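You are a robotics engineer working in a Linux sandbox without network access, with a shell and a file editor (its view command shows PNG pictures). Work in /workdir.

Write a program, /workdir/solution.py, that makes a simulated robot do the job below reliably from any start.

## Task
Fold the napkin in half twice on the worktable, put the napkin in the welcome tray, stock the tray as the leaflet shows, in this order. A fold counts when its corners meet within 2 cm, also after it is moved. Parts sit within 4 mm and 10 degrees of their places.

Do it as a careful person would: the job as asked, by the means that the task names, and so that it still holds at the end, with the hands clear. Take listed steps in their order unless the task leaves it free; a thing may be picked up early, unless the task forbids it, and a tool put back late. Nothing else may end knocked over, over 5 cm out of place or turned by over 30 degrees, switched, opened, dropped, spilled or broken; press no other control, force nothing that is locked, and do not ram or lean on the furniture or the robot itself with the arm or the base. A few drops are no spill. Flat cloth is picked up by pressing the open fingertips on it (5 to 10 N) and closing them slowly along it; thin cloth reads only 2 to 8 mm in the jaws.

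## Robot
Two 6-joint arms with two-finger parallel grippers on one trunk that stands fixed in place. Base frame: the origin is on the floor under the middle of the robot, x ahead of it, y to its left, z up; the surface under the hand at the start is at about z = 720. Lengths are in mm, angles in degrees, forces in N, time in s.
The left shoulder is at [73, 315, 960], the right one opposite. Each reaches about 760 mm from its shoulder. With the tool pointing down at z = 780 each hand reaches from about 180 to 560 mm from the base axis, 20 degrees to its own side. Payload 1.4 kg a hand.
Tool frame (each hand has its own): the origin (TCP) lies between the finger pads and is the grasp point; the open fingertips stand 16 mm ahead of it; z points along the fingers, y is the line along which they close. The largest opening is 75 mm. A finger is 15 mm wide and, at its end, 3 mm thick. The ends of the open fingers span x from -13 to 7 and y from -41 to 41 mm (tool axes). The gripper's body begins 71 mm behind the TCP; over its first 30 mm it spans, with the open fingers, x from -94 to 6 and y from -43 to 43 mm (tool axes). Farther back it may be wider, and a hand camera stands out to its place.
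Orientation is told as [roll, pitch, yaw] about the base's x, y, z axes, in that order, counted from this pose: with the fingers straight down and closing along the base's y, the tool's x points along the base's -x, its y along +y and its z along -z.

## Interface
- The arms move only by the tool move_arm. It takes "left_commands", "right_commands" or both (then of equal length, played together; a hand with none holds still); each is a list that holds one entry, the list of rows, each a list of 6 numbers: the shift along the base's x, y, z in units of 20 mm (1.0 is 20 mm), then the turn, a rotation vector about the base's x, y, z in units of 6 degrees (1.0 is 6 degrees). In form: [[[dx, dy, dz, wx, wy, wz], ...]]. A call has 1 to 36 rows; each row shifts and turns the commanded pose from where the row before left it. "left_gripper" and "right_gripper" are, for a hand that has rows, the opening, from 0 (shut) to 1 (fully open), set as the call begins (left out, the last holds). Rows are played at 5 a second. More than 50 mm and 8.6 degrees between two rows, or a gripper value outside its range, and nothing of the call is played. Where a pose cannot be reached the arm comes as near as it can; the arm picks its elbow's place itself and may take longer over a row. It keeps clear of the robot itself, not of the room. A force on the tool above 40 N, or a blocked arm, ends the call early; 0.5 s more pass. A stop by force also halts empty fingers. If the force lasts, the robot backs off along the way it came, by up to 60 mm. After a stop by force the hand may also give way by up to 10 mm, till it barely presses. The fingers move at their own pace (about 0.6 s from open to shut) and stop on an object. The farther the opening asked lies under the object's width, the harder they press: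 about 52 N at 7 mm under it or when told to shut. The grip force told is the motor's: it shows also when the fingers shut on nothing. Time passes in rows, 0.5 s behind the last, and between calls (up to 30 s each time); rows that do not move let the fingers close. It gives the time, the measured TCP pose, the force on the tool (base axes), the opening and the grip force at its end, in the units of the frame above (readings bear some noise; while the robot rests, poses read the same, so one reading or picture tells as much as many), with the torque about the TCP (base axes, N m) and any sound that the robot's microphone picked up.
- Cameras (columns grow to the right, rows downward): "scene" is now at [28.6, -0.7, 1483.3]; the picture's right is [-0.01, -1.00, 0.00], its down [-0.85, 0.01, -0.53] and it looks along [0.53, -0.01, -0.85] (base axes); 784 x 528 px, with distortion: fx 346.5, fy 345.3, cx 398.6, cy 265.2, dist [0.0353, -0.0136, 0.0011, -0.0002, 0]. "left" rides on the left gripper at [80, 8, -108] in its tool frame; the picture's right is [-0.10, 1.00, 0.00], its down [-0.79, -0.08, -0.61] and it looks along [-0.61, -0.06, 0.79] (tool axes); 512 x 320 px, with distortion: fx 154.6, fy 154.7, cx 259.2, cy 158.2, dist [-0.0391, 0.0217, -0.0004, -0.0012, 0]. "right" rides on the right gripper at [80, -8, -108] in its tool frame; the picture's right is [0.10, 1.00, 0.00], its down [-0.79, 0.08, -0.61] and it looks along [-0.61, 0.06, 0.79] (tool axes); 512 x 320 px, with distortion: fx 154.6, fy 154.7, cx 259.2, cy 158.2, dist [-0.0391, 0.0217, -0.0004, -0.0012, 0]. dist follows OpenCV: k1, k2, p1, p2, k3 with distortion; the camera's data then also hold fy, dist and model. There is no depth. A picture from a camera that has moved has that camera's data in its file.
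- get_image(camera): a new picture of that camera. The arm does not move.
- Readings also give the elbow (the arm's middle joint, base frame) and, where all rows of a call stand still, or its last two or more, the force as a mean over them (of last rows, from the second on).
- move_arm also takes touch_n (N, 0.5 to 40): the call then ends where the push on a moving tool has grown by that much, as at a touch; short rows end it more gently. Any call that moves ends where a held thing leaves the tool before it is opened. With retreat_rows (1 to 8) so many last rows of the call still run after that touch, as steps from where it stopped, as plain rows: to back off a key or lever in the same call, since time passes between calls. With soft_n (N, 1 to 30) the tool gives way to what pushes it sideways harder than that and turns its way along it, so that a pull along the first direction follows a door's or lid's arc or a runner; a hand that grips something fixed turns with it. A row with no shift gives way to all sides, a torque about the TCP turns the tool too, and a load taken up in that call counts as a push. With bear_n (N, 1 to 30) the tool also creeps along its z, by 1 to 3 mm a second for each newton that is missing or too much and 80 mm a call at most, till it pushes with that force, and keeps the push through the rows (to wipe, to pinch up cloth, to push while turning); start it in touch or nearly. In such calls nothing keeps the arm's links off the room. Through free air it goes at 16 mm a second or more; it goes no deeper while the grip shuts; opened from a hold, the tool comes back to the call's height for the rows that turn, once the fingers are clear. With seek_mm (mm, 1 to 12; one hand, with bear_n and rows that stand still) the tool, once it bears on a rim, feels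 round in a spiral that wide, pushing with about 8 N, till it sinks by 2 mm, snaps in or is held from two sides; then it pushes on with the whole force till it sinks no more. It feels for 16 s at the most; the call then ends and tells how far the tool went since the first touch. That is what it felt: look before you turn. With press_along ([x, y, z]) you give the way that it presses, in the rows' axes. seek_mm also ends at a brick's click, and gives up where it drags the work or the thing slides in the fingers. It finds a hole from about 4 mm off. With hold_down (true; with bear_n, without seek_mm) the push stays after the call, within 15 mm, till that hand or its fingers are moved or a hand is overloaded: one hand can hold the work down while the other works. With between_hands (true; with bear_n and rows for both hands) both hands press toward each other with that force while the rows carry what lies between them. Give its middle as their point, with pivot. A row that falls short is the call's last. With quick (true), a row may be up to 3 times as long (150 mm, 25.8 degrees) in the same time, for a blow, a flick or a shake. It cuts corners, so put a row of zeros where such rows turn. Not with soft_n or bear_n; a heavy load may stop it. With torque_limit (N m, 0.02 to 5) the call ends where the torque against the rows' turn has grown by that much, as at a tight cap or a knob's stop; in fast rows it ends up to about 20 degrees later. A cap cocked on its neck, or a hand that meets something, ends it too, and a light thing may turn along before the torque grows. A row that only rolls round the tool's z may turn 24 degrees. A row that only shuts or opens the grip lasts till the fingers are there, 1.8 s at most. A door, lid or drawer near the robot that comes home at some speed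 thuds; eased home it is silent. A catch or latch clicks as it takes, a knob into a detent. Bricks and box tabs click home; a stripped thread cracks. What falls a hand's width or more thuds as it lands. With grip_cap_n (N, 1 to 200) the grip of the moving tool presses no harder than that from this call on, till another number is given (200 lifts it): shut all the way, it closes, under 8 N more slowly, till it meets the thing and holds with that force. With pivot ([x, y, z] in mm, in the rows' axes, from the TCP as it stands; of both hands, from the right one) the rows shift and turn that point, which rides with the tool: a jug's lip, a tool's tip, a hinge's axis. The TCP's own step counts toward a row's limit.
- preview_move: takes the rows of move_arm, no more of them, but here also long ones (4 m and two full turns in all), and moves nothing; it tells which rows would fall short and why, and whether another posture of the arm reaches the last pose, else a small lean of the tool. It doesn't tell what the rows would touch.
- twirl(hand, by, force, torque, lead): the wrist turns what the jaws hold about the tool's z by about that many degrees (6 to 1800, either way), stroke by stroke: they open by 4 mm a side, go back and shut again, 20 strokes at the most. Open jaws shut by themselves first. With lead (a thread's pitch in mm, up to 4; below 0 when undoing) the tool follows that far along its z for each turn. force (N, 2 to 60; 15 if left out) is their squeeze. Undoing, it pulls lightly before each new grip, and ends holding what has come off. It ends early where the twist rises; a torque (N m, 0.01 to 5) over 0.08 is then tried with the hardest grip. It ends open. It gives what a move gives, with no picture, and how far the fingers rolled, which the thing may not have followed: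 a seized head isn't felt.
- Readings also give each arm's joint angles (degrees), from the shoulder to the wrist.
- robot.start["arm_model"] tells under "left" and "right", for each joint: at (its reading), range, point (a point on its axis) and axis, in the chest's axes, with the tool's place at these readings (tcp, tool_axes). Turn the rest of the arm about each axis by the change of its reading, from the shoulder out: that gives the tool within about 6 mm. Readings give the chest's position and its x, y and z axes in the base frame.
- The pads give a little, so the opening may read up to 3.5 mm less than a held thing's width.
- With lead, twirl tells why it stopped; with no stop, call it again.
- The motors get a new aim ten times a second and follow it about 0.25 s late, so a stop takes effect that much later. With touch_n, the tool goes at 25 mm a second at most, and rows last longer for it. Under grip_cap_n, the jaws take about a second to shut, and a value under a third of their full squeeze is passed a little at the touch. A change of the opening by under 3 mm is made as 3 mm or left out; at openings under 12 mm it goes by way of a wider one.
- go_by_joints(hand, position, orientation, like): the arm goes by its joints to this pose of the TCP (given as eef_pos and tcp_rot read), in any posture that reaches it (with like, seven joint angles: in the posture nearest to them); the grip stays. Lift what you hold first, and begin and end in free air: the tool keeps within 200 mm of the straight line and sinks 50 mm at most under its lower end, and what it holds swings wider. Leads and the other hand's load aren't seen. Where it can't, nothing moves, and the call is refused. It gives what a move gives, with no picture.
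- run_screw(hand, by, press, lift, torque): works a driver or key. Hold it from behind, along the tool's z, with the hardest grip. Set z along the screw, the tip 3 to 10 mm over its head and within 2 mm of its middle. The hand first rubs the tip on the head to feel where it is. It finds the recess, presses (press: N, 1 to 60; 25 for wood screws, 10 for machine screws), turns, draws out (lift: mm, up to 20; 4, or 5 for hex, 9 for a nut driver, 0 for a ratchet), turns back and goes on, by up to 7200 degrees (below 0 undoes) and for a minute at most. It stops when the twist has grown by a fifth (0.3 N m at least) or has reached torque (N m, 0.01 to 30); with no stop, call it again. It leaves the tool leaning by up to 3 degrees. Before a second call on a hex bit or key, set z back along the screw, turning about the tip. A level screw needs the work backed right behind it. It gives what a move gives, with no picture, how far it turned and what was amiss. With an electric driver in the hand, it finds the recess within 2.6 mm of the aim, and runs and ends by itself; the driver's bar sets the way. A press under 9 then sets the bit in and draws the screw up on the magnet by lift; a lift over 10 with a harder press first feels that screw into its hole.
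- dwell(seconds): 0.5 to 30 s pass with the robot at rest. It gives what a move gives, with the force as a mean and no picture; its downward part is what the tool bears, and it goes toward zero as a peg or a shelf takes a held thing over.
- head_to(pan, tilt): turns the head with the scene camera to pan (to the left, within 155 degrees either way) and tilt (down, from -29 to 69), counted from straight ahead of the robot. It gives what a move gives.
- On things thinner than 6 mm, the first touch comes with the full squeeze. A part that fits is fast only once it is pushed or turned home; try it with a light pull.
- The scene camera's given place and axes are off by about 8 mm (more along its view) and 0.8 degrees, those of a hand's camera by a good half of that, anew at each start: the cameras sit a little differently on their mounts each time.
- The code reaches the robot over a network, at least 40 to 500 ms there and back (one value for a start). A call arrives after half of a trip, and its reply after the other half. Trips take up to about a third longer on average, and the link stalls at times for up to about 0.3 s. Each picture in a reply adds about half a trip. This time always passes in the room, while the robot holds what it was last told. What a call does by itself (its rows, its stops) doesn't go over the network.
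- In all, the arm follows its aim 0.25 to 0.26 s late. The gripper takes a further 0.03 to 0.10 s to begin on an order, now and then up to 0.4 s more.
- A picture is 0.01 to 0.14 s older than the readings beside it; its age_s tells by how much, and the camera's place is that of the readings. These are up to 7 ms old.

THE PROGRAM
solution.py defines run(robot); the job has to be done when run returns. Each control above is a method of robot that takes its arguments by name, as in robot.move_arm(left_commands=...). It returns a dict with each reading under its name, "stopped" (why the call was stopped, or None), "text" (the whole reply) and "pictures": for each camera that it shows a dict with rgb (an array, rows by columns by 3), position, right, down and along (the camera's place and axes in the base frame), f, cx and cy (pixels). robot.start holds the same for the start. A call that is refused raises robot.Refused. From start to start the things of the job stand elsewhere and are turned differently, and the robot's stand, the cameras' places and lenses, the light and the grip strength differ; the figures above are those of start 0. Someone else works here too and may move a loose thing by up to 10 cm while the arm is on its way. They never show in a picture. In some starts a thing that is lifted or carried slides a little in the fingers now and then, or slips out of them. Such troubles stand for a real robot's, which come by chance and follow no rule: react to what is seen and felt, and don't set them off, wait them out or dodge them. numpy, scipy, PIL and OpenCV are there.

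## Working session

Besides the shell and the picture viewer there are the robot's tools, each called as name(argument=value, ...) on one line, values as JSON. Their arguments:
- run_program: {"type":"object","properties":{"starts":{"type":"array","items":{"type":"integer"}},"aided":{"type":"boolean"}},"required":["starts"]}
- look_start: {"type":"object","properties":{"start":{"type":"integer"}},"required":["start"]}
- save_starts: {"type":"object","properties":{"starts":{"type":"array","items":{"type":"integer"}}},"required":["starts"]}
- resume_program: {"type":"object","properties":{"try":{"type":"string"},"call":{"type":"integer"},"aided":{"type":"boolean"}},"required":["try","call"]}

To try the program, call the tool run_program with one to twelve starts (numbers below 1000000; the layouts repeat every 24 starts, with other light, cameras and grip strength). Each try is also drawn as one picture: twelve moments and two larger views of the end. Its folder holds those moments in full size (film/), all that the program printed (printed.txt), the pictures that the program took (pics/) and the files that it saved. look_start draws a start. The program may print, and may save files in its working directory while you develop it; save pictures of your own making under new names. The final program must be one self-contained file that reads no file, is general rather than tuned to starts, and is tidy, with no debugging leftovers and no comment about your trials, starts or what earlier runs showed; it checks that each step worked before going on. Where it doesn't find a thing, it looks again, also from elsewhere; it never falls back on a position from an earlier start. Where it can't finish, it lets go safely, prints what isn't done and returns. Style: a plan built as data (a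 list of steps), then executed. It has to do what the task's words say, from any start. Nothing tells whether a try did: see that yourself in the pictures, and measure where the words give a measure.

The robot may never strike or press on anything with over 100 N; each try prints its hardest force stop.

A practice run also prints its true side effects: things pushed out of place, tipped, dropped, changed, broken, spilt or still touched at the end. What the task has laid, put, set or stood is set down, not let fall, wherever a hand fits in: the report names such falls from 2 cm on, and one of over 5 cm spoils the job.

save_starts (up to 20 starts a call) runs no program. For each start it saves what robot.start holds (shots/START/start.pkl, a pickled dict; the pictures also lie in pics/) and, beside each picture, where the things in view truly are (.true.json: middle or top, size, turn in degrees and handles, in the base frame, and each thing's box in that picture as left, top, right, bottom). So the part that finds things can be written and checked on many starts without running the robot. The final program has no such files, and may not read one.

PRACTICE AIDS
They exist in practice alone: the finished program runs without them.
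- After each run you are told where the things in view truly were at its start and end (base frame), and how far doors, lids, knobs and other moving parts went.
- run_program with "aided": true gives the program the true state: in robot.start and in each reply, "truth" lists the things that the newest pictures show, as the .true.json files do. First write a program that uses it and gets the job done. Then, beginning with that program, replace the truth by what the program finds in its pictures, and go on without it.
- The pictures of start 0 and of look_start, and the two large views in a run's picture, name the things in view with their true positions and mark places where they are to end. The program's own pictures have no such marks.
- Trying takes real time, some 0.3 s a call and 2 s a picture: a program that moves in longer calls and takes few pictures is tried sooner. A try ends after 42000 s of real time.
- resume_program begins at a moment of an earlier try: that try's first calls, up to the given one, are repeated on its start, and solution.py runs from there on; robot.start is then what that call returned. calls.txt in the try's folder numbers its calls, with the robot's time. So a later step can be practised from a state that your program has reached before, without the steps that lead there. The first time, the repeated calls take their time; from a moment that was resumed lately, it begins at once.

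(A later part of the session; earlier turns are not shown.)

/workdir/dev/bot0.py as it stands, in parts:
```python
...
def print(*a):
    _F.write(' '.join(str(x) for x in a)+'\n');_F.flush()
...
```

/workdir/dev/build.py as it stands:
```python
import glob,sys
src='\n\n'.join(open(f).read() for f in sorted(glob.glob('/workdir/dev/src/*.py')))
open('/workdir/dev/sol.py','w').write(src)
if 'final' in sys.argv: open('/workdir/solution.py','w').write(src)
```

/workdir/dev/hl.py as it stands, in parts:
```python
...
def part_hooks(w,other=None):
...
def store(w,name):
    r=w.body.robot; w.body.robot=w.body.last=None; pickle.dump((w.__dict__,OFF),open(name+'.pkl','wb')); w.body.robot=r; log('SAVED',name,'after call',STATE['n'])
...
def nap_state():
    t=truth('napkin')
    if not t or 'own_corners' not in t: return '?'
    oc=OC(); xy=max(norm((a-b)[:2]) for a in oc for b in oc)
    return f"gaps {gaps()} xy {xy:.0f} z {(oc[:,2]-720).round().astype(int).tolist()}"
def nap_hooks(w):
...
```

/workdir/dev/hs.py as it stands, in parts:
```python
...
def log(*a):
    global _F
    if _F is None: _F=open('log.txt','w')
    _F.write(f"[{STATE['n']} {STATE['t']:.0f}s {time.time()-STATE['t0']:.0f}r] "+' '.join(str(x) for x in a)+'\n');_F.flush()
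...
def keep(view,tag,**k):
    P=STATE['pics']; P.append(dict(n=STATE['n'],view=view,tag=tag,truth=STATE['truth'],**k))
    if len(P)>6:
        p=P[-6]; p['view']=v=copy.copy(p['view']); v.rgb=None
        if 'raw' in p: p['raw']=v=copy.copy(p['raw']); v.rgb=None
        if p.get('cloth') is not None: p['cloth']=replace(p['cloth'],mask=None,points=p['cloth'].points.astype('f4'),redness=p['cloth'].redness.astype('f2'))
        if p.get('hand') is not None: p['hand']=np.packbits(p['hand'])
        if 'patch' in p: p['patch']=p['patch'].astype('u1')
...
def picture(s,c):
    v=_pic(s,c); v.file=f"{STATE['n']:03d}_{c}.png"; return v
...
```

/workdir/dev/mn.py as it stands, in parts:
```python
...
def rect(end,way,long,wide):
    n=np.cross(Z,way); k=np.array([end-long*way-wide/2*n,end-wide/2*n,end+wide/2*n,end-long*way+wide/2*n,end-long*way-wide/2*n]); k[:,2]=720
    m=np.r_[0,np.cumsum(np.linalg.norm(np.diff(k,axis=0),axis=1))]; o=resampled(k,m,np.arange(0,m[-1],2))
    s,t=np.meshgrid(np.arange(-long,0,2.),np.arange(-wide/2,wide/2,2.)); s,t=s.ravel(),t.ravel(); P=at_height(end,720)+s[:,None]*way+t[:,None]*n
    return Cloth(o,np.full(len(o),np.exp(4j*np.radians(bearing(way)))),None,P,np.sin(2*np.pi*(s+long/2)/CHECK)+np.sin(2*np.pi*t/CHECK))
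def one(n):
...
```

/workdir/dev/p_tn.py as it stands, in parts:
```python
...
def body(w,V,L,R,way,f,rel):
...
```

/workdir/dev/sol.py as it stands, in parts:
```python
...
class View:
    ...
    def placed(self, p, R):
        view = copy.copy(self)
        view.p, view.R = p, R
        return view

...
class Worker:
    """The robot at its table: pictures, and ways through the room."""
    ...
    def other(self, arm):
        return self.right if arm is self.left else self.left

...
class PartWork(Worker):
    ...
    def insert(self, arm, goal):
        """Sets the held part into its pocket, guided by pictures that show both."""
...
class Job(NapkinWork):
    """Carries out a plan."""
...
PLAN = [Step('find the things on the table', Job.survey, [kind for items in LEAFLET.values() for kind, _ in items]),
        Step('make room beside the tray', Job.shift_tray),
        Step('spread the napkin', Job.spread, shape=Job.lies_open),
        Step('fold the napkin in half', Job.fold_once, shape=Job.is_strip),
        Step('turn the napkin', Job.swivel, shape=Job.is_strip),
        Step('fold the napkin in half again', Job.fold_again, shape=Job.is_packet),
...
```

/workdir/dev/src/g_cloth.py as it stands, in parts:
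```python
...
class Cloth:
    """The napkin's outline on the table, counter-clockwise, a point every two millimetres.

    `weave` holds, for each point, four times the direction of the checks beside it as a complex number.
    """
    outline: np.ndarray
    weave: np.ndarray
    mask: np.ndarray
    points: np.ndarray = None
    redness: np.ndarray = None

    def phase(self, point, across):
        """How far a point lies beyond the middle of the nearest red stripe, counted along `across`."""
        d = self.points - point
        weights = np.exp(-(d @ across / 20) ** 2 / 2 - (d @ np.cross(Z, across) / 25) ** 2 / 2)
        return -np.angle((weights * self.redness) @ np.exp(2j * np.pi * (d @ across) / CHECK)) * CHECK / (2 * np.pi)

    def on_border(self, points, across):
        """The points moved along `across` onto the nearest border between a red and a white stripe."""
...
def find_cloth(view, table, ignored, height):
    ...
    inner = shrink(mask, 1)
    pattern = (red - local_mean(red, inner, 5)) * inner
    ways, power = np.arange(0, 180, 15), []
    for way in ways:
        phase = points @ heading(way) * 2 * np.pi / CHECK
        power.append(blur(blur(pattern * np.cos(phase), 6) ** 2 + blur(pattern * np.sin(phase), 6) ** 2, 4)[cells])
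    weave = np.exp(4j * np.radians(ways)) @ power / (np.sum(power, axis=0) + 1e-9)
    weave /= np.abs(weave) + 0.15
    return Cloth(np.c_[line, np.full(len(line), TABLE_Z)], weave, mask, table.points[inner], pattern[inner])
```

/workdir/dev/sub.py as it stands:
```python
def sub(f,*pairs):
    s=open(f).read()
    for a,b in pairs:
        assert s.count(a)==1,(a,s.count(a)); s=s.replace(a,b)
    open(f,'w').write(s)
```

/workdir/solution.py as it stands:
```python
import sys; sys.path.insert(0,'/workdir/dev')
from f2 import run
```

```bash
cd /workdir/dev; cat > e201.py <<'EOF'
from sub import sub
sub('src/g_cloth.py',("    mask: np.ndarray\n    points: np.ndarray = None\n    redness: np.ndarray = None\n","    points: np.ndarray\n    redness: np.ndarray\n"),
("weave, mask, table.points","weave, table.points"),
("""as a complex number.
""","""as a complex number.
    `redness` is the pattern at the `points` inside the outline.
"""))
sub('hs.py',("mask=None,",""))
sub('mn.py',(",None,P,",",P,"))
EOF
python e201.py; python build.py; cat > p_lab12.py <<'EOF'
import sys; sys.path.insert(0,'/workdir/dev')
from hl import *
LIMIT=11500
class Late(BaseException): pass
_o=Worker.observe
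def observe(s):
    if time.time()-STATE['t0']>LIMIT: raise Late
    _o(s)
Worker.observe=observe
def stored(f):
    def g(s,*a): store(s,f"{f.__name__}_{STATE['n']}"); return f(s,*a)
    g.__name__=f.__name__; return g
for st in PLAN:
    if st.work.__name__ in('fold_again','put_in_tray','stock_all'): st.work=stored(st.work)
def stage_hooks(w,other):
    def hook(tag,*a):
        other(tag,*a); P=list(STATE.get('P',{}).values())
        if tag in('shut','hang') and w.layers==2 and P[0].exact or tag in('lifted','hang','down') and P[0].squeeze<10:
            keep(w.body.picture('scene').placed(w.head.p,w.head.R),'stage',stage=tag,layers=w.layers,pinches=P,poses=[x.pose for x in STATE['P']],openings=[x.opening for x in STATE['P']])
            log('  STAGE',w.layers,tag,nap_state())
    return hook
_i=Job.__init__
def init(s,robot): _i(s,robot); part_hooks(s,stage_hooks(s,nap_hooks(s)))
Job.__init__=init
@guarded
def run(robot):
    try: sol.run(robot); log('END')
    except Late: log('LATE')
EOF
time timeout 500 python mn.py $(python -c "
import sys; sys.path.insert(0,'.')
from mp import H
print(*[n for n in sorted(H)][::3][:10])") 2>&1 | cut -c1-330
```

```text
0: cpu 13 lay2@[577.  52.] | lay2e@[506.  35.] | sw@[436.  20.] 95 | lay2e@[481.   0.] | tray gap 18 ['body', 'finger', array([530.,  51., 846.]), 'lay:2672', 'pinch:2600', 'move:722', 'follow:710'] room -6 (left finger vs 7@[473. 321. 724.] nib [531. 237. 724.] in ['park', 'travel', 'go_over', 'move']) j3 35 short 0 t 287
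3: cpu 14 lay2@[562.   4.] | lay2e@[491.  -5.] | sw@[421.   0.] 95 | lay2e@[466.   0.] | tray gap 28 ['fore', 'fore', array([344., -11., 980.]), 'let_go:2616', 'lift_off:2619', 'move:722', 'follow:710'] room 0 (right finger vs 4@[ 474. -253.  734.] nib [ 518. -187.  711.] in ['smooth', 'pull', 'lift_off', 'move']) j3 35 short 0 
6: cpu 15 shift[ 11. -44.] r487 | apric~:l-40>S c3 | lay2@[623.  48.] | lay2e@[553.  35.] | sw@[483.  20.] -95 | lay2e@[493.   0.] | tray gap 27 ['body', 'finger', array([548.,  43., 840.]), 'approach:2546', 'hover:2552', 'move:722', 'follow:710'] room -0 (left finger vs 7@[497. 321. 724.] nib [579. 229. 707.] in ['smooth', 'pul
9: cpu 16 shift[-43.  14.] r566 | cup~:l-30>S c4 3s | lay2@[622. -84.] | lay2e@[551. -80.] | sw@[481. -80.] 95 | lay2e@[526.  -5.] | tray gap 24 ['mot', 'fore', array([ 405., -106., 1070.]), 'travel:1724', 'go_over:1733', 'move:722', 'follow:710'] room -14 (left finger vs 10@[544. 143. 753.] nib [559. 125. 690.] in ['park', 'tra
12: cpu 13 shift[ -2. -41.] r538 | lay2@[346. 108.] | lay2e@[551. 100.] | sw@[481. 100.] -95 | lay2e@[526.  25.] | tray gap 20 ['fore', 'mot', array([ 442.,  193., 1148.]), 'travel:1724', 'go_over:1733', 'move:722', 'follow:710'] room -7 (right finger vs 5@[467. -92. 734.] nib [557. -73. 617.] in ['smooth', 'pull', 'lift_off', '
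15: cpu 16 shift[-45.   3.] r540 | lay2@[618. -44.] | lay2e@[548. -60.] | sw@[478. -60.] 95 | lay2e@[488. -75.] | tray gap 26 ['body', 'finger', array([539., -62., 927.]), 'approach:2541', 'travel:1724', 'go_over:1737', 'follow:710'] room -9 (left finger vs 10@[562. 183. 753.] nib [554. 156. 684.] in ['smooth', 'pull', 'lift_off
18: cpu 14 lay2@[562.  64.] | lay2e@[491.  40.] | sw@[421.  40.] -95 | lay2e@[466.   0.] | tray gap 28 ['fore', 'fore', array([ 439.,  118., 1017.]), 'let_go:2616', 'lift_off:2619', 'move:722', 'follow:710'] room -10 (right finger vs 6@[ 432. -223.  729.] nib [ 514. -133.  702.] in ['smooth', 'pull', 'lift_off', 'move']) j3 35 s
22: cpu 13 shift[-45.  14.] r612 | lay2@[617.   0.] | lay2e@[547.   0.] | sw@[477.   0.] -95 | lay2e@[522.   0.] | tray gap 26 ['finger', 'finger', array([555.,  -2., 854.]), 'lay:2672', 'pinch:2600', 'move:722', 'follow:710'] room -9 (left cam vs 17@[471. 237. 777.] nib [450.  89. 689.] in ['fold_again', 'lay', 'pinch', 'move']
real	0m59.576s
user	1m51.694s
sys	0m1.997s
```

```bash
cd /workdir/dev; cat src/l_parts.py
```

```text
# ---------------------------------------------------------------- handling the parts

# Points of the pads that may meet a part, the best first.
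PADS = np.array([[-1.0, 0, 0], [1, 0, 8], [4, 0, 11]])
LEANS = [*range(-65, 66, 5), *range(-150, -79, 10), *range(80, 151, 10)]
ANY_SPIN = range(0, 360, 10)
POCKET_DEPTH = RACK_Z - BED_Z


@dataclass(eq=False)
class Hold:
    """How a part sits in the fingers: the pose of its foot in the tool's frame, and the point of the pads that meets it."""
    kind: Kind
    foot: tuple
    pad: np.ndarray
    width: float
    cost: float

    def tool_at(self, pose, spin=0):
        R = pose[1] @ turn(math.radians(spin) * Z) @ self.foot[1].T
        return pose[0] - R @ self.foot[0], R

    def part_at(self, pose):
        return Part(self.kind, (pose[0] + pose[1] @ self.foot[0], pose[1] @ self.foot[1]))

    def tilt_cost(self, pose):
        return min((np.degrees(np.arccos(clamp(-self.tool_at(pose, spin)[1][2, 2]))) / 40) ** 2 for spin in range(0, 360, 90))

    def spheres(self, pose):
        """Spheres round the part for a pose of the tool."""
        radius, (p, R) = max(self.kind.widest, self.width / 2, 16), self.part_at(pose).pose
        heights = np.linspace(radius / 2, self.kind.height - radius / 2, int(self.kind.height / radius) + 1)
        return p + heights[:, None] * R[:, 2], np.full(len(heights), 1.12 * radius)

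    def closed_at(self, meant, pose):
        """The hold that comes of shutting the fingers at `pose` instead of the pose that was meant."""
        S = turn(turn_of(pose[1].T @ meant[1]) * Y)
        return replace(self, foot=(S @ self.foot[0] + (meant[0] - pose[0]) @ pose[1] * [1, 0, 1], S @ self.foot[1]))

    def is_like(self, other):
        return self.kind is other.kind and self.width == other.width and angle_between(self.foot[1], other.foot[1]) < 25

    def seen(self, pose, view, hidden_by):
        """The hold as a picture shows it, for the part may have slid between the pads."""
        middle, part, fits = pose[0] + pose[1] @ self.pad, self.part_at(pose), []
        lever = (middle - part.pose[0]) @ part.pose[1]
        spread = np.array([2.5, 1.5, 2.5, 1.5, 3, 1.5] if self.width < 12 else [2.5, 1.5, 2.5, 3, 3, 3])
        for slid, swung in [(slid, 0) for slid in (0, -7, 7, -14, 14)] + [(0, swung) for swung in (-14, 14, -28, 28, -42, 42)]:
            R = turn(math.radians(swung) * pose[1][:, 1]) @ part.pose[1]
            edges = self.kind.edges((view.p - middle) @ R + lever) - [lever, 0 * Z]
            (p, R), fit = fit_edges(view, edges, (middle + slid * R[:, 2], R), spread, pose[1], (5, 4, 3, 2, 1.5, 1.5), hidden_by)
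            fits.append((fit - abs(slid) / 70 - 0.12 * (swung != 0), (pose[1].T @ (p - R @ lever - pose[0]), pose[1].T @ R)))
            if fits[0][0] > 0.62:
                break
        fit, foot = max(fits, key=lambda f: f[0])
        HOOK('inhand', self, foot, fit, view, pose, hidden_by)
        return replace(self, foot=foot) if fit > 0.35 else self


@functools.cache
def holds(kind):
    return [Hold(kind, (pad - height * R[2], R.T), pad, width, 0.5 * min(i, 1) + 0.5 * k)
            for (i, (height, width, yaw)), (k, pad) in itertools.product(enumerate(kind.grips), enumerate(PADS))
            for R in ([tool(0, 0, -90), tool(0, 0, 90)] if yaw is None else [tool(yaw, lean) for lean in LEANS])]


def above(pose, by):
    """A tool's pose drawn back upward, along the pads."""
    return shifted(pose, by * unit(Z - pose[1][2, 1] * pose[1][:, 1]))


def spins_of(kind):
    """The turns about its axis that leave a part as it is."""
    return (0, 180) if kind.slab else ANY_SPIN


def sits_in(part, seat):
    """Whether a sighting shows a part upright in its pocket and, if it is not round, along the rack."""
    off, R = part.pose[0] - seat[0], seat[1].T @ part.pose[1]
    askew = part.kind.slab and abs(wrap(bearing(R[:, 0]), 180)) > 7.5
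    return part.fit > 0.45 and norm(flat(off)) < 6 and abs(off[2]) < 4.2 and R[2, 2] > 0.985 and not askew


@dataclass
class Reach:
    """A hand at a part, with the opening that it has room for."""
    pose: tuple
    opening: float
    cost: float


@dataclass
class Goal:
    """A pose for a part, the turns about its axis that will do as well, and its pocket if it is in one."""
    pose: tuple
    spins: range
    cost: float = 0.0
    pocket: int = None


@dataclass
class Move:
    arm: Arm
    hold: Hold
    pick: Reach
    goal: Goal
    cost: float


class PartWork(Worker):
    """Taking parts, standing them up, handing them over by way of the table and setting them into their pockets."""

    failed_holds = ()
    move = None
    margin = 6.0

    def reach(self, arm, hold, pose, spins, solids, spares=(24, 14, 8), margin=6.0):
        """The best way for a hand to come down with a hold at a part's pose, or None. `margin` is kept from joint ends and things."""
        choices, best, margin = [], None, min(margin, self.margin)
        for spin in spins:
            p, R = hold.tool_at(pose, spin)
            if abs(R[2, 1]) < 0.52 and R[2, 2] < -0.4 and arm.chain.solve((p, R), -6) is not None:
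                q = arm.joints((p, R), margin)
                if q is not None:
                    tilt = np.degrees(np.arccos(clamp(-R[2, 2])))
                    sight = np.linspace(p + 25 * Z + R @ arm.camera.p, pose[0] + 45 * Z, 7), np.zeros(7)
                    blind = max(26 - clearance(sight, solids), 0) / 14
                    choices.append(((tilt / 40) ** 2 + (R[2, 1] / 0.25) ** 2 + (q[5] / 1.7) ** 4 + (q[4] / 2 - 0.785) ** 2 + blind ** 2, q, (p, R)))
        for cost, q, at in sorted(choices, key=lambda choice: choice[0]):
            if best and cost > best.cost:
                break
            for k, spare in enumerate(spares) if arm.joints(above(at, 50), margin / 2) is not None else ():
                room = self.room_above(arm, q, at, hold.width + spare, solids)
                total = cost + 0.5 * k + (max(16 - room, 0) / 7) ** 2
                if room > margin - 1 and (not best or total < best.cost):
                    best = Reach(at, hold.width + spare, total)
                if room > 16:
                    break
        return best

    @staticmethod
    def room_above(arm, q, pose, opening, solids):
        """How much room a hand has on its way down to a pose. The fingers need less than the rest."""
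        (middles, radii), n = arm.shape(q, opening), 2 * len(FINGER)
        over_table = middles[:, 2] - radii - TABLE_Z
        room = min(over_table[n:].min() - 3, 4 + 3 * over_table[:n].min())
        radii = np.r_[radii[:n] - 3, radii[n:]]
        way = np.vstack([middles + above(pose, by)[0] - pose[0] for by in (0, 20, 50)])
        return room if room < 0 else min(room, clearance((way, np.tile(radii, 3)), solids))

    def reach_goal(self, arm, hold, goal, solids, margin=6.0):
        return self.reach(arm, hold, goal.pose, goal.spins, solids, (16, 8), margin)

    def hold_cost(self, hold):
        return hold.cost + 1.5 * sum(map(hold.is_like, self.failed_holds))

    def plan(self, arms, part, goals, useful=lambda pose: True):
        """A cheap move that takes a part to one of the goals, where its pose is `useful`; None if there is none."""
        solids, moves = self.solids(part), []
        for arm in arms if goals else ():
            wanted = len(moves) + 3
            for hold in sorted(holds(part.kind), key=lambda hold: self.hold_cost(hold) + hold.tilt_cost(part.pose) + hold.tilt_cost(goals[0].pose)):
                pick = hold.tilt_cost(goals[0].pose) < 3 and self.reach(arm, hold, part.pose, spins_of(part.kind), solids)
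                for goal in goals if pick else ():
                    put = self.reach_goal(arm, hold, goal, solids)
                    if put and useful(hold.part_at(put.pose).pose):
                        loose_turn = 2.0 * (goal.pocket is not None and part.kind is BELL and hold.width > 12)
                        fixed = replace(goal, pose=hold.part_at(put.pose).pose, spins=spins_of(part.kind) if goal.spins is ANY_SPIN else goal.spins)
                        moves.append(Move(arm, hold, pick, fixed, self.hold_cost(hold) + pick.cost + put.cost + goal.cost + loose_turn))
                        break
                if len(moves) >= wanted:
                    break
        return min(moves, key=lambda move: move.cost, default=None)

    def spots(self, wish, part=None, count=10, apart=45):
        """Free spots of the table with their costs, roomy ones near a wished point first."""
        points = self.table.points[25:190:8, 40:-40:8].reshape(-1, 3) + 15 * Z
        room = np.min([solid.distance(points - 10 * Z) for solid in self.things(part) + [self.tray.hull] + self.kept_free], axis=0)
        if self.cloth:
            outline = self.cloth.outline[:, :2].astype(np.float32)
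            room = np.minimum(room, [-cv2.pointPolygonTest(outline, tuple(p[:2]), True) for p in points])
        costs = np.linalg.norm(points[:, :2] - wish[:2], axis=1) / 150 + (np.maximum(90 - room, 0) / 35) ** 2 + 1e3 * (room < 38)
        found = []
        for i in np.argsort(costs):
            if len(found) < count and costs[i] < 1e3 and all(norm(flat(points[i] - other)) > apart for _, other in found):
                found.append((costs[i], at_height(points[i], TABLE_Z)))
        return found

    @property
    def middle(self):
        """The place on the table that both hands reach best."""
        return np.array([self.table.low[0] + 105, 0, TABLE_Z])

    def standing_goals(self, wish, part=None, **options):
        return [Goal((spot, np.eye(3)), ANY_SPIN, cost) for cost, spot in self.spots(wish, part, **options)]

    def lying_goals(self, kind, wish, part=None):
        return [Goal((p[0], R), spins_of(kind), cost) for cost, spot in self.spots(wish, part, 3, 70) for yaw in range(0, 360, 30)
                for p, R in [resting(kind, True, self.floor)(spot[None], yaw)]]

    def next_move(self, part, pocket):
        """The move that brings a part nearest to its pocket."""
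        kind, solids = part.kind, self.solids(part)
        seat = Goal(Tray.seat(self.tray.rack, pocket), spins_of(kind), pocket=pocket)
        fitting = (hold for hold in sorted(holds(kind), key=lambda hold: hold.cost + 2 * hold.tilt_cost(seat.pose))
                   if self.reach_goal(self.right, hold, seat, solids))
        onward = list(itertools.islice(fitting, 12))
        if not onward:
            raise Trouble(f'the pocket for the {kind.name} is out of reach')

        def goes_on(pose):
            return any(self.reach(self.right, hold, pose, spins_of(kind), solids) for hold in onward)

        def stands_up(pose):
            return self.plan(self.arms, replace(part, pose=pose), standing[:3])

        def moves():
            direct = None if part.lying else self.plan([self.right], part, [seat])
            if direct and (direct.pick.cost < 1.2 or norm(flat(part.middle - self.middle)) < 110):
                yield direct
            yield self.plan(self.arms, part, standing, goes_on) or direct
            yield self.plan(self.arms, part, self.standing_goals(self.middle + 150 * Y, part, count=16, apart=80) * part.lying)
            yield self.plan(self.arms, part, self.lying_goals(kind, self.middle + [40, 60, 0], part) * part.lying, stands_up)

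        standing, found = self.standing_goals(self.middle, part), []
        for move in filter(None, moves()):
            found.append((self.hold_cost(move.hold) + move.pick.cost + 3 * len(found), move))
            if min(cost for cost, _ in found) < 3 * len(found) + 2:
                break
        return min(found, key=lambda choice: choice[0], default=(0, None))[1]

    def way_aside(self, part, wish):
        """A move that takes a part to a free spot near a point."""
        return (self.plan(self.arms, part, self.standing_goals(wish, part))
                or self.plan(self.arms, part, self.lying_goals(part.kind, wish, part) * part.lying))

    @staticmethod
    def tipped(kind, seat):
        """Poses of a part that leans on the rim of a pocket."""
        return [(seat[0] + kind.profile[1][1] * math.sin(math.radians(tilt)) * Z - 0.2 * tilt * way, turn(math.radians(tilt) * np.cross(Z, way)) @ seat[1])
                for tilt in (15, 35, 55) for way in map(heading, range(0, 360, 30))]

    def sighting(self, view, hand, part, guesses=(), itself=None):
        """A part near where it is expected in a hand's picture."""
        others = np.any([hand & False] + [other.pixels(view) for other in self.parts if other is not itself
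                                          and norm(other.middle - part.middle) < 120], axis=0)
        votes = Votes(view, self.table, 45, hand | others & ~part.pixels(view), grow(silhouette(view, self.board.solids()), 2))
        return close_sighting(votes, part, guesses, self.floor, hand)

    def sight(self, arm, part):
        """Looks at a loose part from above and corrects what is known of it."""
        view, seats = self.look(arm), [Tray.seat(self.tray.rack, pocket) for pocket in range(len(POCKETS)) if pocket not in self.seated]
        guesses = [pose for seat in seats if norm(flat(seat[0] - part.middle)) < 30 for pose in [seat] + self.tipped(part.kind, seat)]
        seen = self.sighting(view, arm.own_pixels(), part, guesses, part)
        HOOK('sight', part, seen, view)
        if seen.score * seen.fit < 200 and (seen.fit < 0.45 or seen.score < 60):
            raise Trouble(f'the {part.kind.name} is not where it was seen')
        part.pose = seen.pose
        if seen.pose[1][2, 2] > 0.993:
            part.pose = seen.middle - seen.kind.height / 2 * Z, turn(np.radians(bearing(seen.pose[1][:, 0])) * Z)
        elif seen.lying:
            foot, R = resting(part.kind, True, self.floor)(np.array([seen.pose[0], 2 * seen.middle - seen.pose[0]]), 0)
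            part.pose = shifted(seen.pose, max(foot[:, 2].min() + R[2, 2] * part.kind.height / 2 - seen.middle[2], 0) * Z)

    def pick(self, part, planner):
        """Takes a part for the present move, or for a new one from the planner if it lies differently. Returns the arm and the goal."""
        for _ in range(4):
            move, arm, hovered = self.move, self.move.arm, self.move.pick.pose
            self.travel({arm: self.raised(arm, above(hovered, 50), 15), **self.parking(self.other(arm))}, dict.fromkeys(self.arms, FULL_OPENING))
            self.sight(arm, part)
            near = [spin for spin in spins_of(part.kind) if angle_between(move.hold.tool_at(part.pose, spin)[1], hovered[1]) < 25]
            pick = self.reach(arm, move.hold, part.pose, near, self.solids(part), margin=4)
            if pick and norm(pick.pose[0] - hovered[0]) < 30:
                break
            self.move = first([planner()], f'no hand can take the {part.kind.name}')
        else:
            raise Trouble(f'the {part.kind.name} is seen differently each time')
        self.body.move({arm: [above(pick.pose, 45)]}, pace=14, grips={arm: pick.opening})
< truncated lines 279-280 >
...1.0, degrees=2.5)
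        HOOK('atpick', arm, pick, move)
        if norm(arm.pose[0] - pick.pose[0]) > 9:
            raise Trouble(f'the hand does not get to the {part.kind.name}')
        hold = move.hold.closed_at(pick.pose, arm.pose)
        self.body.grip({arm: 0}, rows=8, grip_cap_n=part.kind.squeeze)
        arm.hold = hold
        self.check_hold(arm)
        self.loose.remove(part)
        return arm, move.goal

    @staticmethod
    def check_hold(arm):
        hold = arm.hold
        if not (max(hold.width - 5.5, 1.5) < arm.opening < hold.width + 4 and arm.squeeze > 2):
            arm.hold = None
            raise Trouble(f'the {hold.kind.name} is not in the fingers')

    def low_way(self, arm, goal):
        """A joint track that takes a held part to a pose, no higher than it must go to clear the things."""
        hold, solids = arm.hold, self.solids()

        def spheres(q):
            return tuple(map(np.concatenate, zip(arm.shape(q, hold.width), hold.spheres(arm.to_true(arm.chain.pose(q))))))

        def at_level(q, level, least=-1e3):
            for _ in range(2):
                middles, radii = spheres(q)
                p, R = arm.to_true(arm.chain.pose(q))
                try:
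                    q = arm.joints(self.leaned(arm, nib_of((p, R)) + max(level - (middles[:, 2] - radii).min(), least) * Z, R, 3.0), 1)
                except Trouble:
                    break
            return q

        end = first([arm.joints(goal, 1)], f'the {arm.name} hand cannot reach {goal[0].round()}')
        for level in TABLE_Z + np.array([8, 25, 42, 60, 80, 110, 150, 200]):
            a, b = at_level(arm.q, level, 0), at_level(end, level, 0)
            over = [a] + [at_level(q, level) for q in np.linspace(a, b, int(np.abs(b - a).max() / 0.12) + 3)[1:-1]] + [b]
            if all(clearance(spheres(q), solids) > 7 for q in over):
                break
        HOOK('level', level - TABLE_Z)
        rise, fall = (self.joints_between(arm, *ends) for ends in ((arm.q, a), (b, end)))
        return arm.along_joints(*rise, *over, *fall, end)

    @staticmethod
    def joints_between(arm, a, b):
        between = (arm.chain.solve(blend(arm.chain.pose(a), arm.chain.pose(b), t), 1) for t in (0.25, 0.5, 0.75))
        return [q for q in between if q is not None]

    def in_front_of(self, point, arm, view):
        """The pixels of a hand's picture that the hand covers, or parts that are nearer than a point."""
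        nearer = [part.pixels(view) for part in self.parts if norm(part.middle - view.p) < norm(point - view.p) and norm(part.middle - point) > 20]
        return np.any(nearer + [arm.own_pixels()], axis=0)

    def see_hold(self, arm, view):
        arm.hold = arm.hold.seen(arm.pose, view, self.in_front_of(arm.pose[0], arm, view))

    def bring_over(self, arm, goal, height):
        """Carries the held part to above a goal, and looks how it sits in the fingers there. Returns the picture and the part's pose to be."""
        for _ in range(3):
            put = first([self.reach_goal(arm, arm.hold, goal, self.solids(), 1.0)], f'the {arm.hold.kind.name} cannot be set down as it is held')
            pose = arm.hold.part_at(put.pose).pose
            self.body.follow({arm: self.low_way(arm, shifted(put.pose, height * Z))}, pace=24, rest=2)
            self.check_hold(arm)
            view = self.look(arm)
            self.see_hold(arm, view)
            again = self.reach(arm, arm.hold, pose, [0], self.solids(), (16, 8), 1.0)
            if again and angle_between(again.pose[1], put.pose[1]) < 10:
                return view, pose, again.opening
        raise Trouble(f'the {arm.hold.kind.name} keeps turning in the fingers')

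    def release(self, arm, opening):
        arm.hold = None
        self.body.grip({arm: opening}, rows=4)
        self.body.move({arm: [self.raised(arm, arm.pose, 25), self.raised(arm, arm.pose, 65)]}, pace=12)

    def set_down(self, arm, goal):
        _, pose, opening = self.bring_over(arm, goal, 22)
        self.body.move({arm: [shifted(arm.hold.tool_at(pose), 4 * Z)]}, pace=6)
        self.body.bear_down(arm, 2.0, 6)
        HOOK('set', arm, pose)
        part = arm.hold.part_at(arm.pose)
        self.loose.append(replace(part, pose=(at_height(part.pose[0], pose[0][2]), pose[1])))
        self.release(arm, opening)

    def rack_in(self, arm, view, rack, part, shifts=(0,)):
        """The rack's pose near a guess in a hand's picture, in which a part hides some of it."""
        behind = [arm.own_pixels(), part.pixels(view)] + [Part(kind, Tray.seat(rack, k)).pixels(view) for k, kind in self.seated.items()]
        rack, fit = self.tray.rack_seen(view, rack, grow(np.any(behind, axis=0), 1), shifts)
        HOOK('rack', rack, fit, view, behind)
        if fit < 0.4 - 0.08 * len(self.failed_holds):
            raise Trouble('the tray is not where it was seen')
        return rack

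    def aim(self, arm, goal, guess):
        """Brings the held part over its pocket; without a guess at the rack from close by, first above the parts beside it.

        Returns the rack's pose, the tool's pose that seats the part, and the opening to let go with.
        """
        rack, spin = guess or self.tray.rack, bearing(goal.pose[1][:, 0]) - self.tray.yaw
        beside = any(norm(Tray.seat(rack, pocket)[0] - goal.pose[0]) < 62 for pocket in self.seated)
        for height in [48] * (beside and not guess) + [POCKET_DEPTH + 20] * 3:
            seat = Tray.seat(rack, goal.pocket)
            view, pose, opening = self.bring_over(arm, replace(goal, pose=(seat[0], seat[1] @ turn(np.radians(spin) * Z))), height)
            part, turned = arm.hold.part_at(arm.pose), bearing((seat[1].T @ pose[1])[:, 0])
            rack = self.rack_in(arm, view, rack, part, (0, -10, 10))
            at = arm.hold.tool_at(Tray.seat(rack, goal.pocket), turned)
            HOOK('off', part.middle - Tray.seat(rack, goal.pocket)[0], arm)
            if height < 40 and norm(flat(at[0] - arm.pose[0])) < 9:
                break
        return rack, at, opening

    def lower(self, arm, at):
        """Lets the held part down into a pocket. Tells whether the hand got deep enough."""
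        over = shifted(at, (POCKET_DEPTH + 4) * Z)
        for _ in range(2):
            self.body.move({arm: [over]}, pace=6)
            self.body.settle({arm: over}, within=0.6, rounds=4, upright=0.3, degrees=2.0)
            HOOK('over', arm, at)
            self.body.move({arm: [shifted(at, (POCKET_DEPTH - 4) * Z)]}, pace=4, loaded=True)
            miss = norm(flat(arm.pose[0] - at[0]))
            HOOK('rim', arm, at)
            self.body.bear_down(arm, 2.0, 4)
            HOOK('down', arm, at)
            self.check_hold(arm)
            if arm.pose[0][2] < at[0][2] + 6:
                return True
            if miss < 1.0:
                break
        return False

    def in_pocket(self, arm, kind, rack, pocket, shifts=(0,)):
        """The part at a pocket as a hand's picture shows it, and whether it sits there as it should."""
        view = self.glance(arm)
        part = Part(kind, Tray.seat(self.rack_in(arm, view, rack, Part(kind, Tray.seat(rack, pocket)), shifts), pocket))
        seat, hidden_by = part.pose, self.in_front_of(part.middle, arm, view)
        seen = part.fitted(view, np.array([1.5, 1.5, 2, 2, 2, 6]), reaches=(4, 3, 2, 1.5, 1.5), hidden_by=hidden_by)
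        if not sits_in(seen, seat):
            seen = self.sighting(view, arm.own_pixels(), part, self.tipped(kind, seat))
        HOOK('inpocket', seen, seat, view, pocket)
        return seen, sits_in(seen, seat)

    def is_in_pocket(self, kind, pocket):
        """Goes and looks from close by whether a part sits in a pocket; where it does not seem to, from a second place."""
        arm, seat, doubts = self.right, Tray.seat(self.tray.rack, pocket)[0], 0
        way = unit(flat(seat) - arm.chain.base)
        for back, up, yaw in ((15, 55, 0), (35, 45, 25), (50, 35, -20), (70, 45, 0), (95, 45, 10)):
            with contextlib.suppress(Trouble):
                pose = self.leaned(arm, seat + (kind.height + up) * Z - back * way, tool(bearing(way) + yaw), room=12, opening=50)
                self.travel({arm: pose}, {arm: 50})
                self.look(arm)
                if self.in_pocket(arm, kind, self.tray.rack, pocket, (0, -10, 10))[1]:
                    return True
                doubts += 1
            if doubts == 2:
                break
        return False

    def insert(self, arm, goal):
        """Sets the held part into its pocket, guided by pictures that show both."""
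        kind, pocket, rack = arm.hold.kind, goal.pocket, None
        for nudge in (0, 0, 2, -2, 0, 3.5, -3.5):
            rack, at, opening = self.aim(arm, goal, rack)
            at = shifted(at, (kind.seems_farther + nudge) * unit(flat(-at[1] @ arm.camera.p)))
            if self.lower(arm, at) and self.stays_upright(arm):
                break
            self.body.move({arm: [shifted(at, (POCKET_DEPTH + 12) * Z)]}, pace=6)
        else:
            raise Trouble(f'the {kind.name} does not go into its pocket')
        self.release(arm, opening)
        seen, sits = self.in_pocket(arm, kind, rack, pocket)
        if not sits:
            self.loose.append(seen)
            raise Trouble(f'the {kind.name} does not sit in its pocket')
        self.count_seated(kind, pocket)

    def stays_upright(self, arm):
        """Whether the held part has kept its place in the fingers, as it does unless it is pushed on the pocket's rim."""
        before = arm.hold
        self.see_hold(arm, self.glance(arm))
        HOOK('kept', before, arm.hold)
        return angle_between(before.foot[1], arm.hold.foot[1]) < 9 and norm(before.foot[0] - arm.hold.foot[0]) < 6.5

    def count_seated(self, kind, pocket):
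        HOOK('seated', kind, pocket)
        self.wanted.remove(kind)
        self.seated[pocket] = kind

    def rid_of(self, arm):
        """Empties a hand after a mishap."""
        try:
            if arm.hold:
                self.check_hold(arm)
                self.body.move({arm: [self.raised(arm, arm.pose, 15)]}, pace=8)
                goals = self.standing_goals(self.middle) + self.lying_goals(arm.hold.kind, self.middle)
                self.set_down(arm, first((goal for goal in goals if self.reach_goal(arm, arm.hold, goal, self.solids())), 'no place'))
        except Trouble:
            if arm.hold:
                lowest = (arm.hold.spheres(arm.pose)[0][:, 2].min() - arm.hold.kind.widest / 2 - TABLE_Z)
                self.body.play({arm: arm.along_line(shifted(arm.pose, -lowest * Z))}, pace=6, touch_n=8)
        if nib_of(arm.pose)[2] < TRAVEL_Z - 40:
            self.release(arm, min(arm.opening + 16, FULL_OPENING))

    def make(self, part, planner):
        """Makes the move that a planner gives for a part. Tells whether there was one."""
        self.move = planner()
        if not self.move:
            return False
        try:
            arm, goal = self.pick(part, planner)
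            (self.set_down if goal.pocket is None else self.insert)(arm, goal)
            self.failed_holds = ()
        except Trouble:
            self.failed_holds += (self.move.hold,)
            for arm in self.arms:
                self.rid_of(arm)
            raise
        return True

    def make_room(self, place, but=None):
        """Takes the part that is nearest to a place, of those that can be taken, out of the way."""
        wishes = [np.array([self.table.low[0] + x, y, TABLE_Z]) for x, y in ((130, 440), (110, 0), (110, 250))]
        wish = next(wish for wish in wishes if norm(wish - place) > 220)
        for part in sorted(self.loose, key=lambda part: norm(part.middle - place) + 3 * max(130 - norm(part.middle - wish), 0))[:4]:
            if part is not but and norm(part.middle - place) < 200 and self.make(part, functools.partial(self.way_aside, part, wish)):
                return
        raise Trouble('nothing can be taken out of the way')

    def stock(self, kind, pocket):
        """Brings a part of a kind into its pocket."""
        complaint, self.kept_free = Trouble(f'the {kind.name} does not get into its pocket'), []
        for attempt in range(16):
            self.margin = (6.0, 4.0, 2.5, 2.5)[attempt // 4]
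            try:
                self.observe()
                part = min((part for part in self.loose if part.kind is kind), default=None,
                           key=lambda part: norm(part.middle - self.middle) - 1e3 * (self.tray.hull.distance(part.pose[0]) < 0))
                first([part], f'the {kind.name} is not seen')
                if norm(flat(part.middle - Tray.seat(self.tray.rack, pocket)[0])) < 12 and self.is_in_pocket(kind, pocket):
                    self.loose.remove(part)
                    self.count_seated(kind, pocket)
                elif not self.make(part, functools.partial(self.next_move, part, pocket)):
                    self.make_room(part.middle, part)
            except Trouble as trouble:
                complaint = trouble
                HOOK('trouble', trouble)
            if pocket in self.seated:
                return
        raise complaint

    def stock_all(self, *items):
        """Brings parts into a row of pockets; the far end first where the row points away from the arm."""
        start, end = (norm(Tray.seat(self.tray.rack, pocket)[0] - self.right.chain.base) for _, pocket in (items[0], items[-1]))
        for kind, pocket in items[::-1] if end > start + 20 * len(items) else items:
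            if pocket not in self.seated:
                self.stock(kind, pocket)

    def doubtful_pockets(self):
        """The pockets whose parts the head does not see well, or whose parts may have been turned."""
        self.observe()
        view = self.overview()
        votes, spread = Votes(view, self.table, 22), np.array([2, 2, 0.1, 0.1, 0.1, 3])
        seen = {pocket: Part(kind, Tray.seat(self.tray.rack, pocket)).fitted(view, spread, reaches=(1.5, 1.5)).scored(votes)
                for pocket, kind in self.seated.items()}
        for pocket, part in seen.items():
            HOOK('final', part, pocket)
        return [pocket for pocket, part in seen.items() if part.kind.slab or part.fit < 0.5 or part.score < 280]

    def check_stock(self):
        """Looks whether all parts still sit in their pockets, and sets those in again that do not."""
        for last in (False, False, True):
            amiss = [pocket for pocket in self.doubtful_pockets() if not self.is_in_pocket(self.seated[pocket], pocket)]
            if not amiss:
                return
            if last:
                raise Trouble(f'the {self.seated[amiss[0]].name} does not seem to sit in its pocket')
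            for pocket in amiss:
                self.wanted.append(self.seated.pop(pocket))
                self.loose.append(Part(self.wanted[-1], Tray.seat(self.tray.rack, pocket)))
                self.stock(self.wanted[-1], pocket)
```

```bash
cd /workdir; printf "import sys; sys.path.insert(0,'/workdir/dev')\nfrom p_lab12 import run\n" > solution.py; python -c "import solution" && rm -f runs/0[0-7]*/pics.pkl runs/0[0-7]*/pics.part.*
```

```text
(no output)
```

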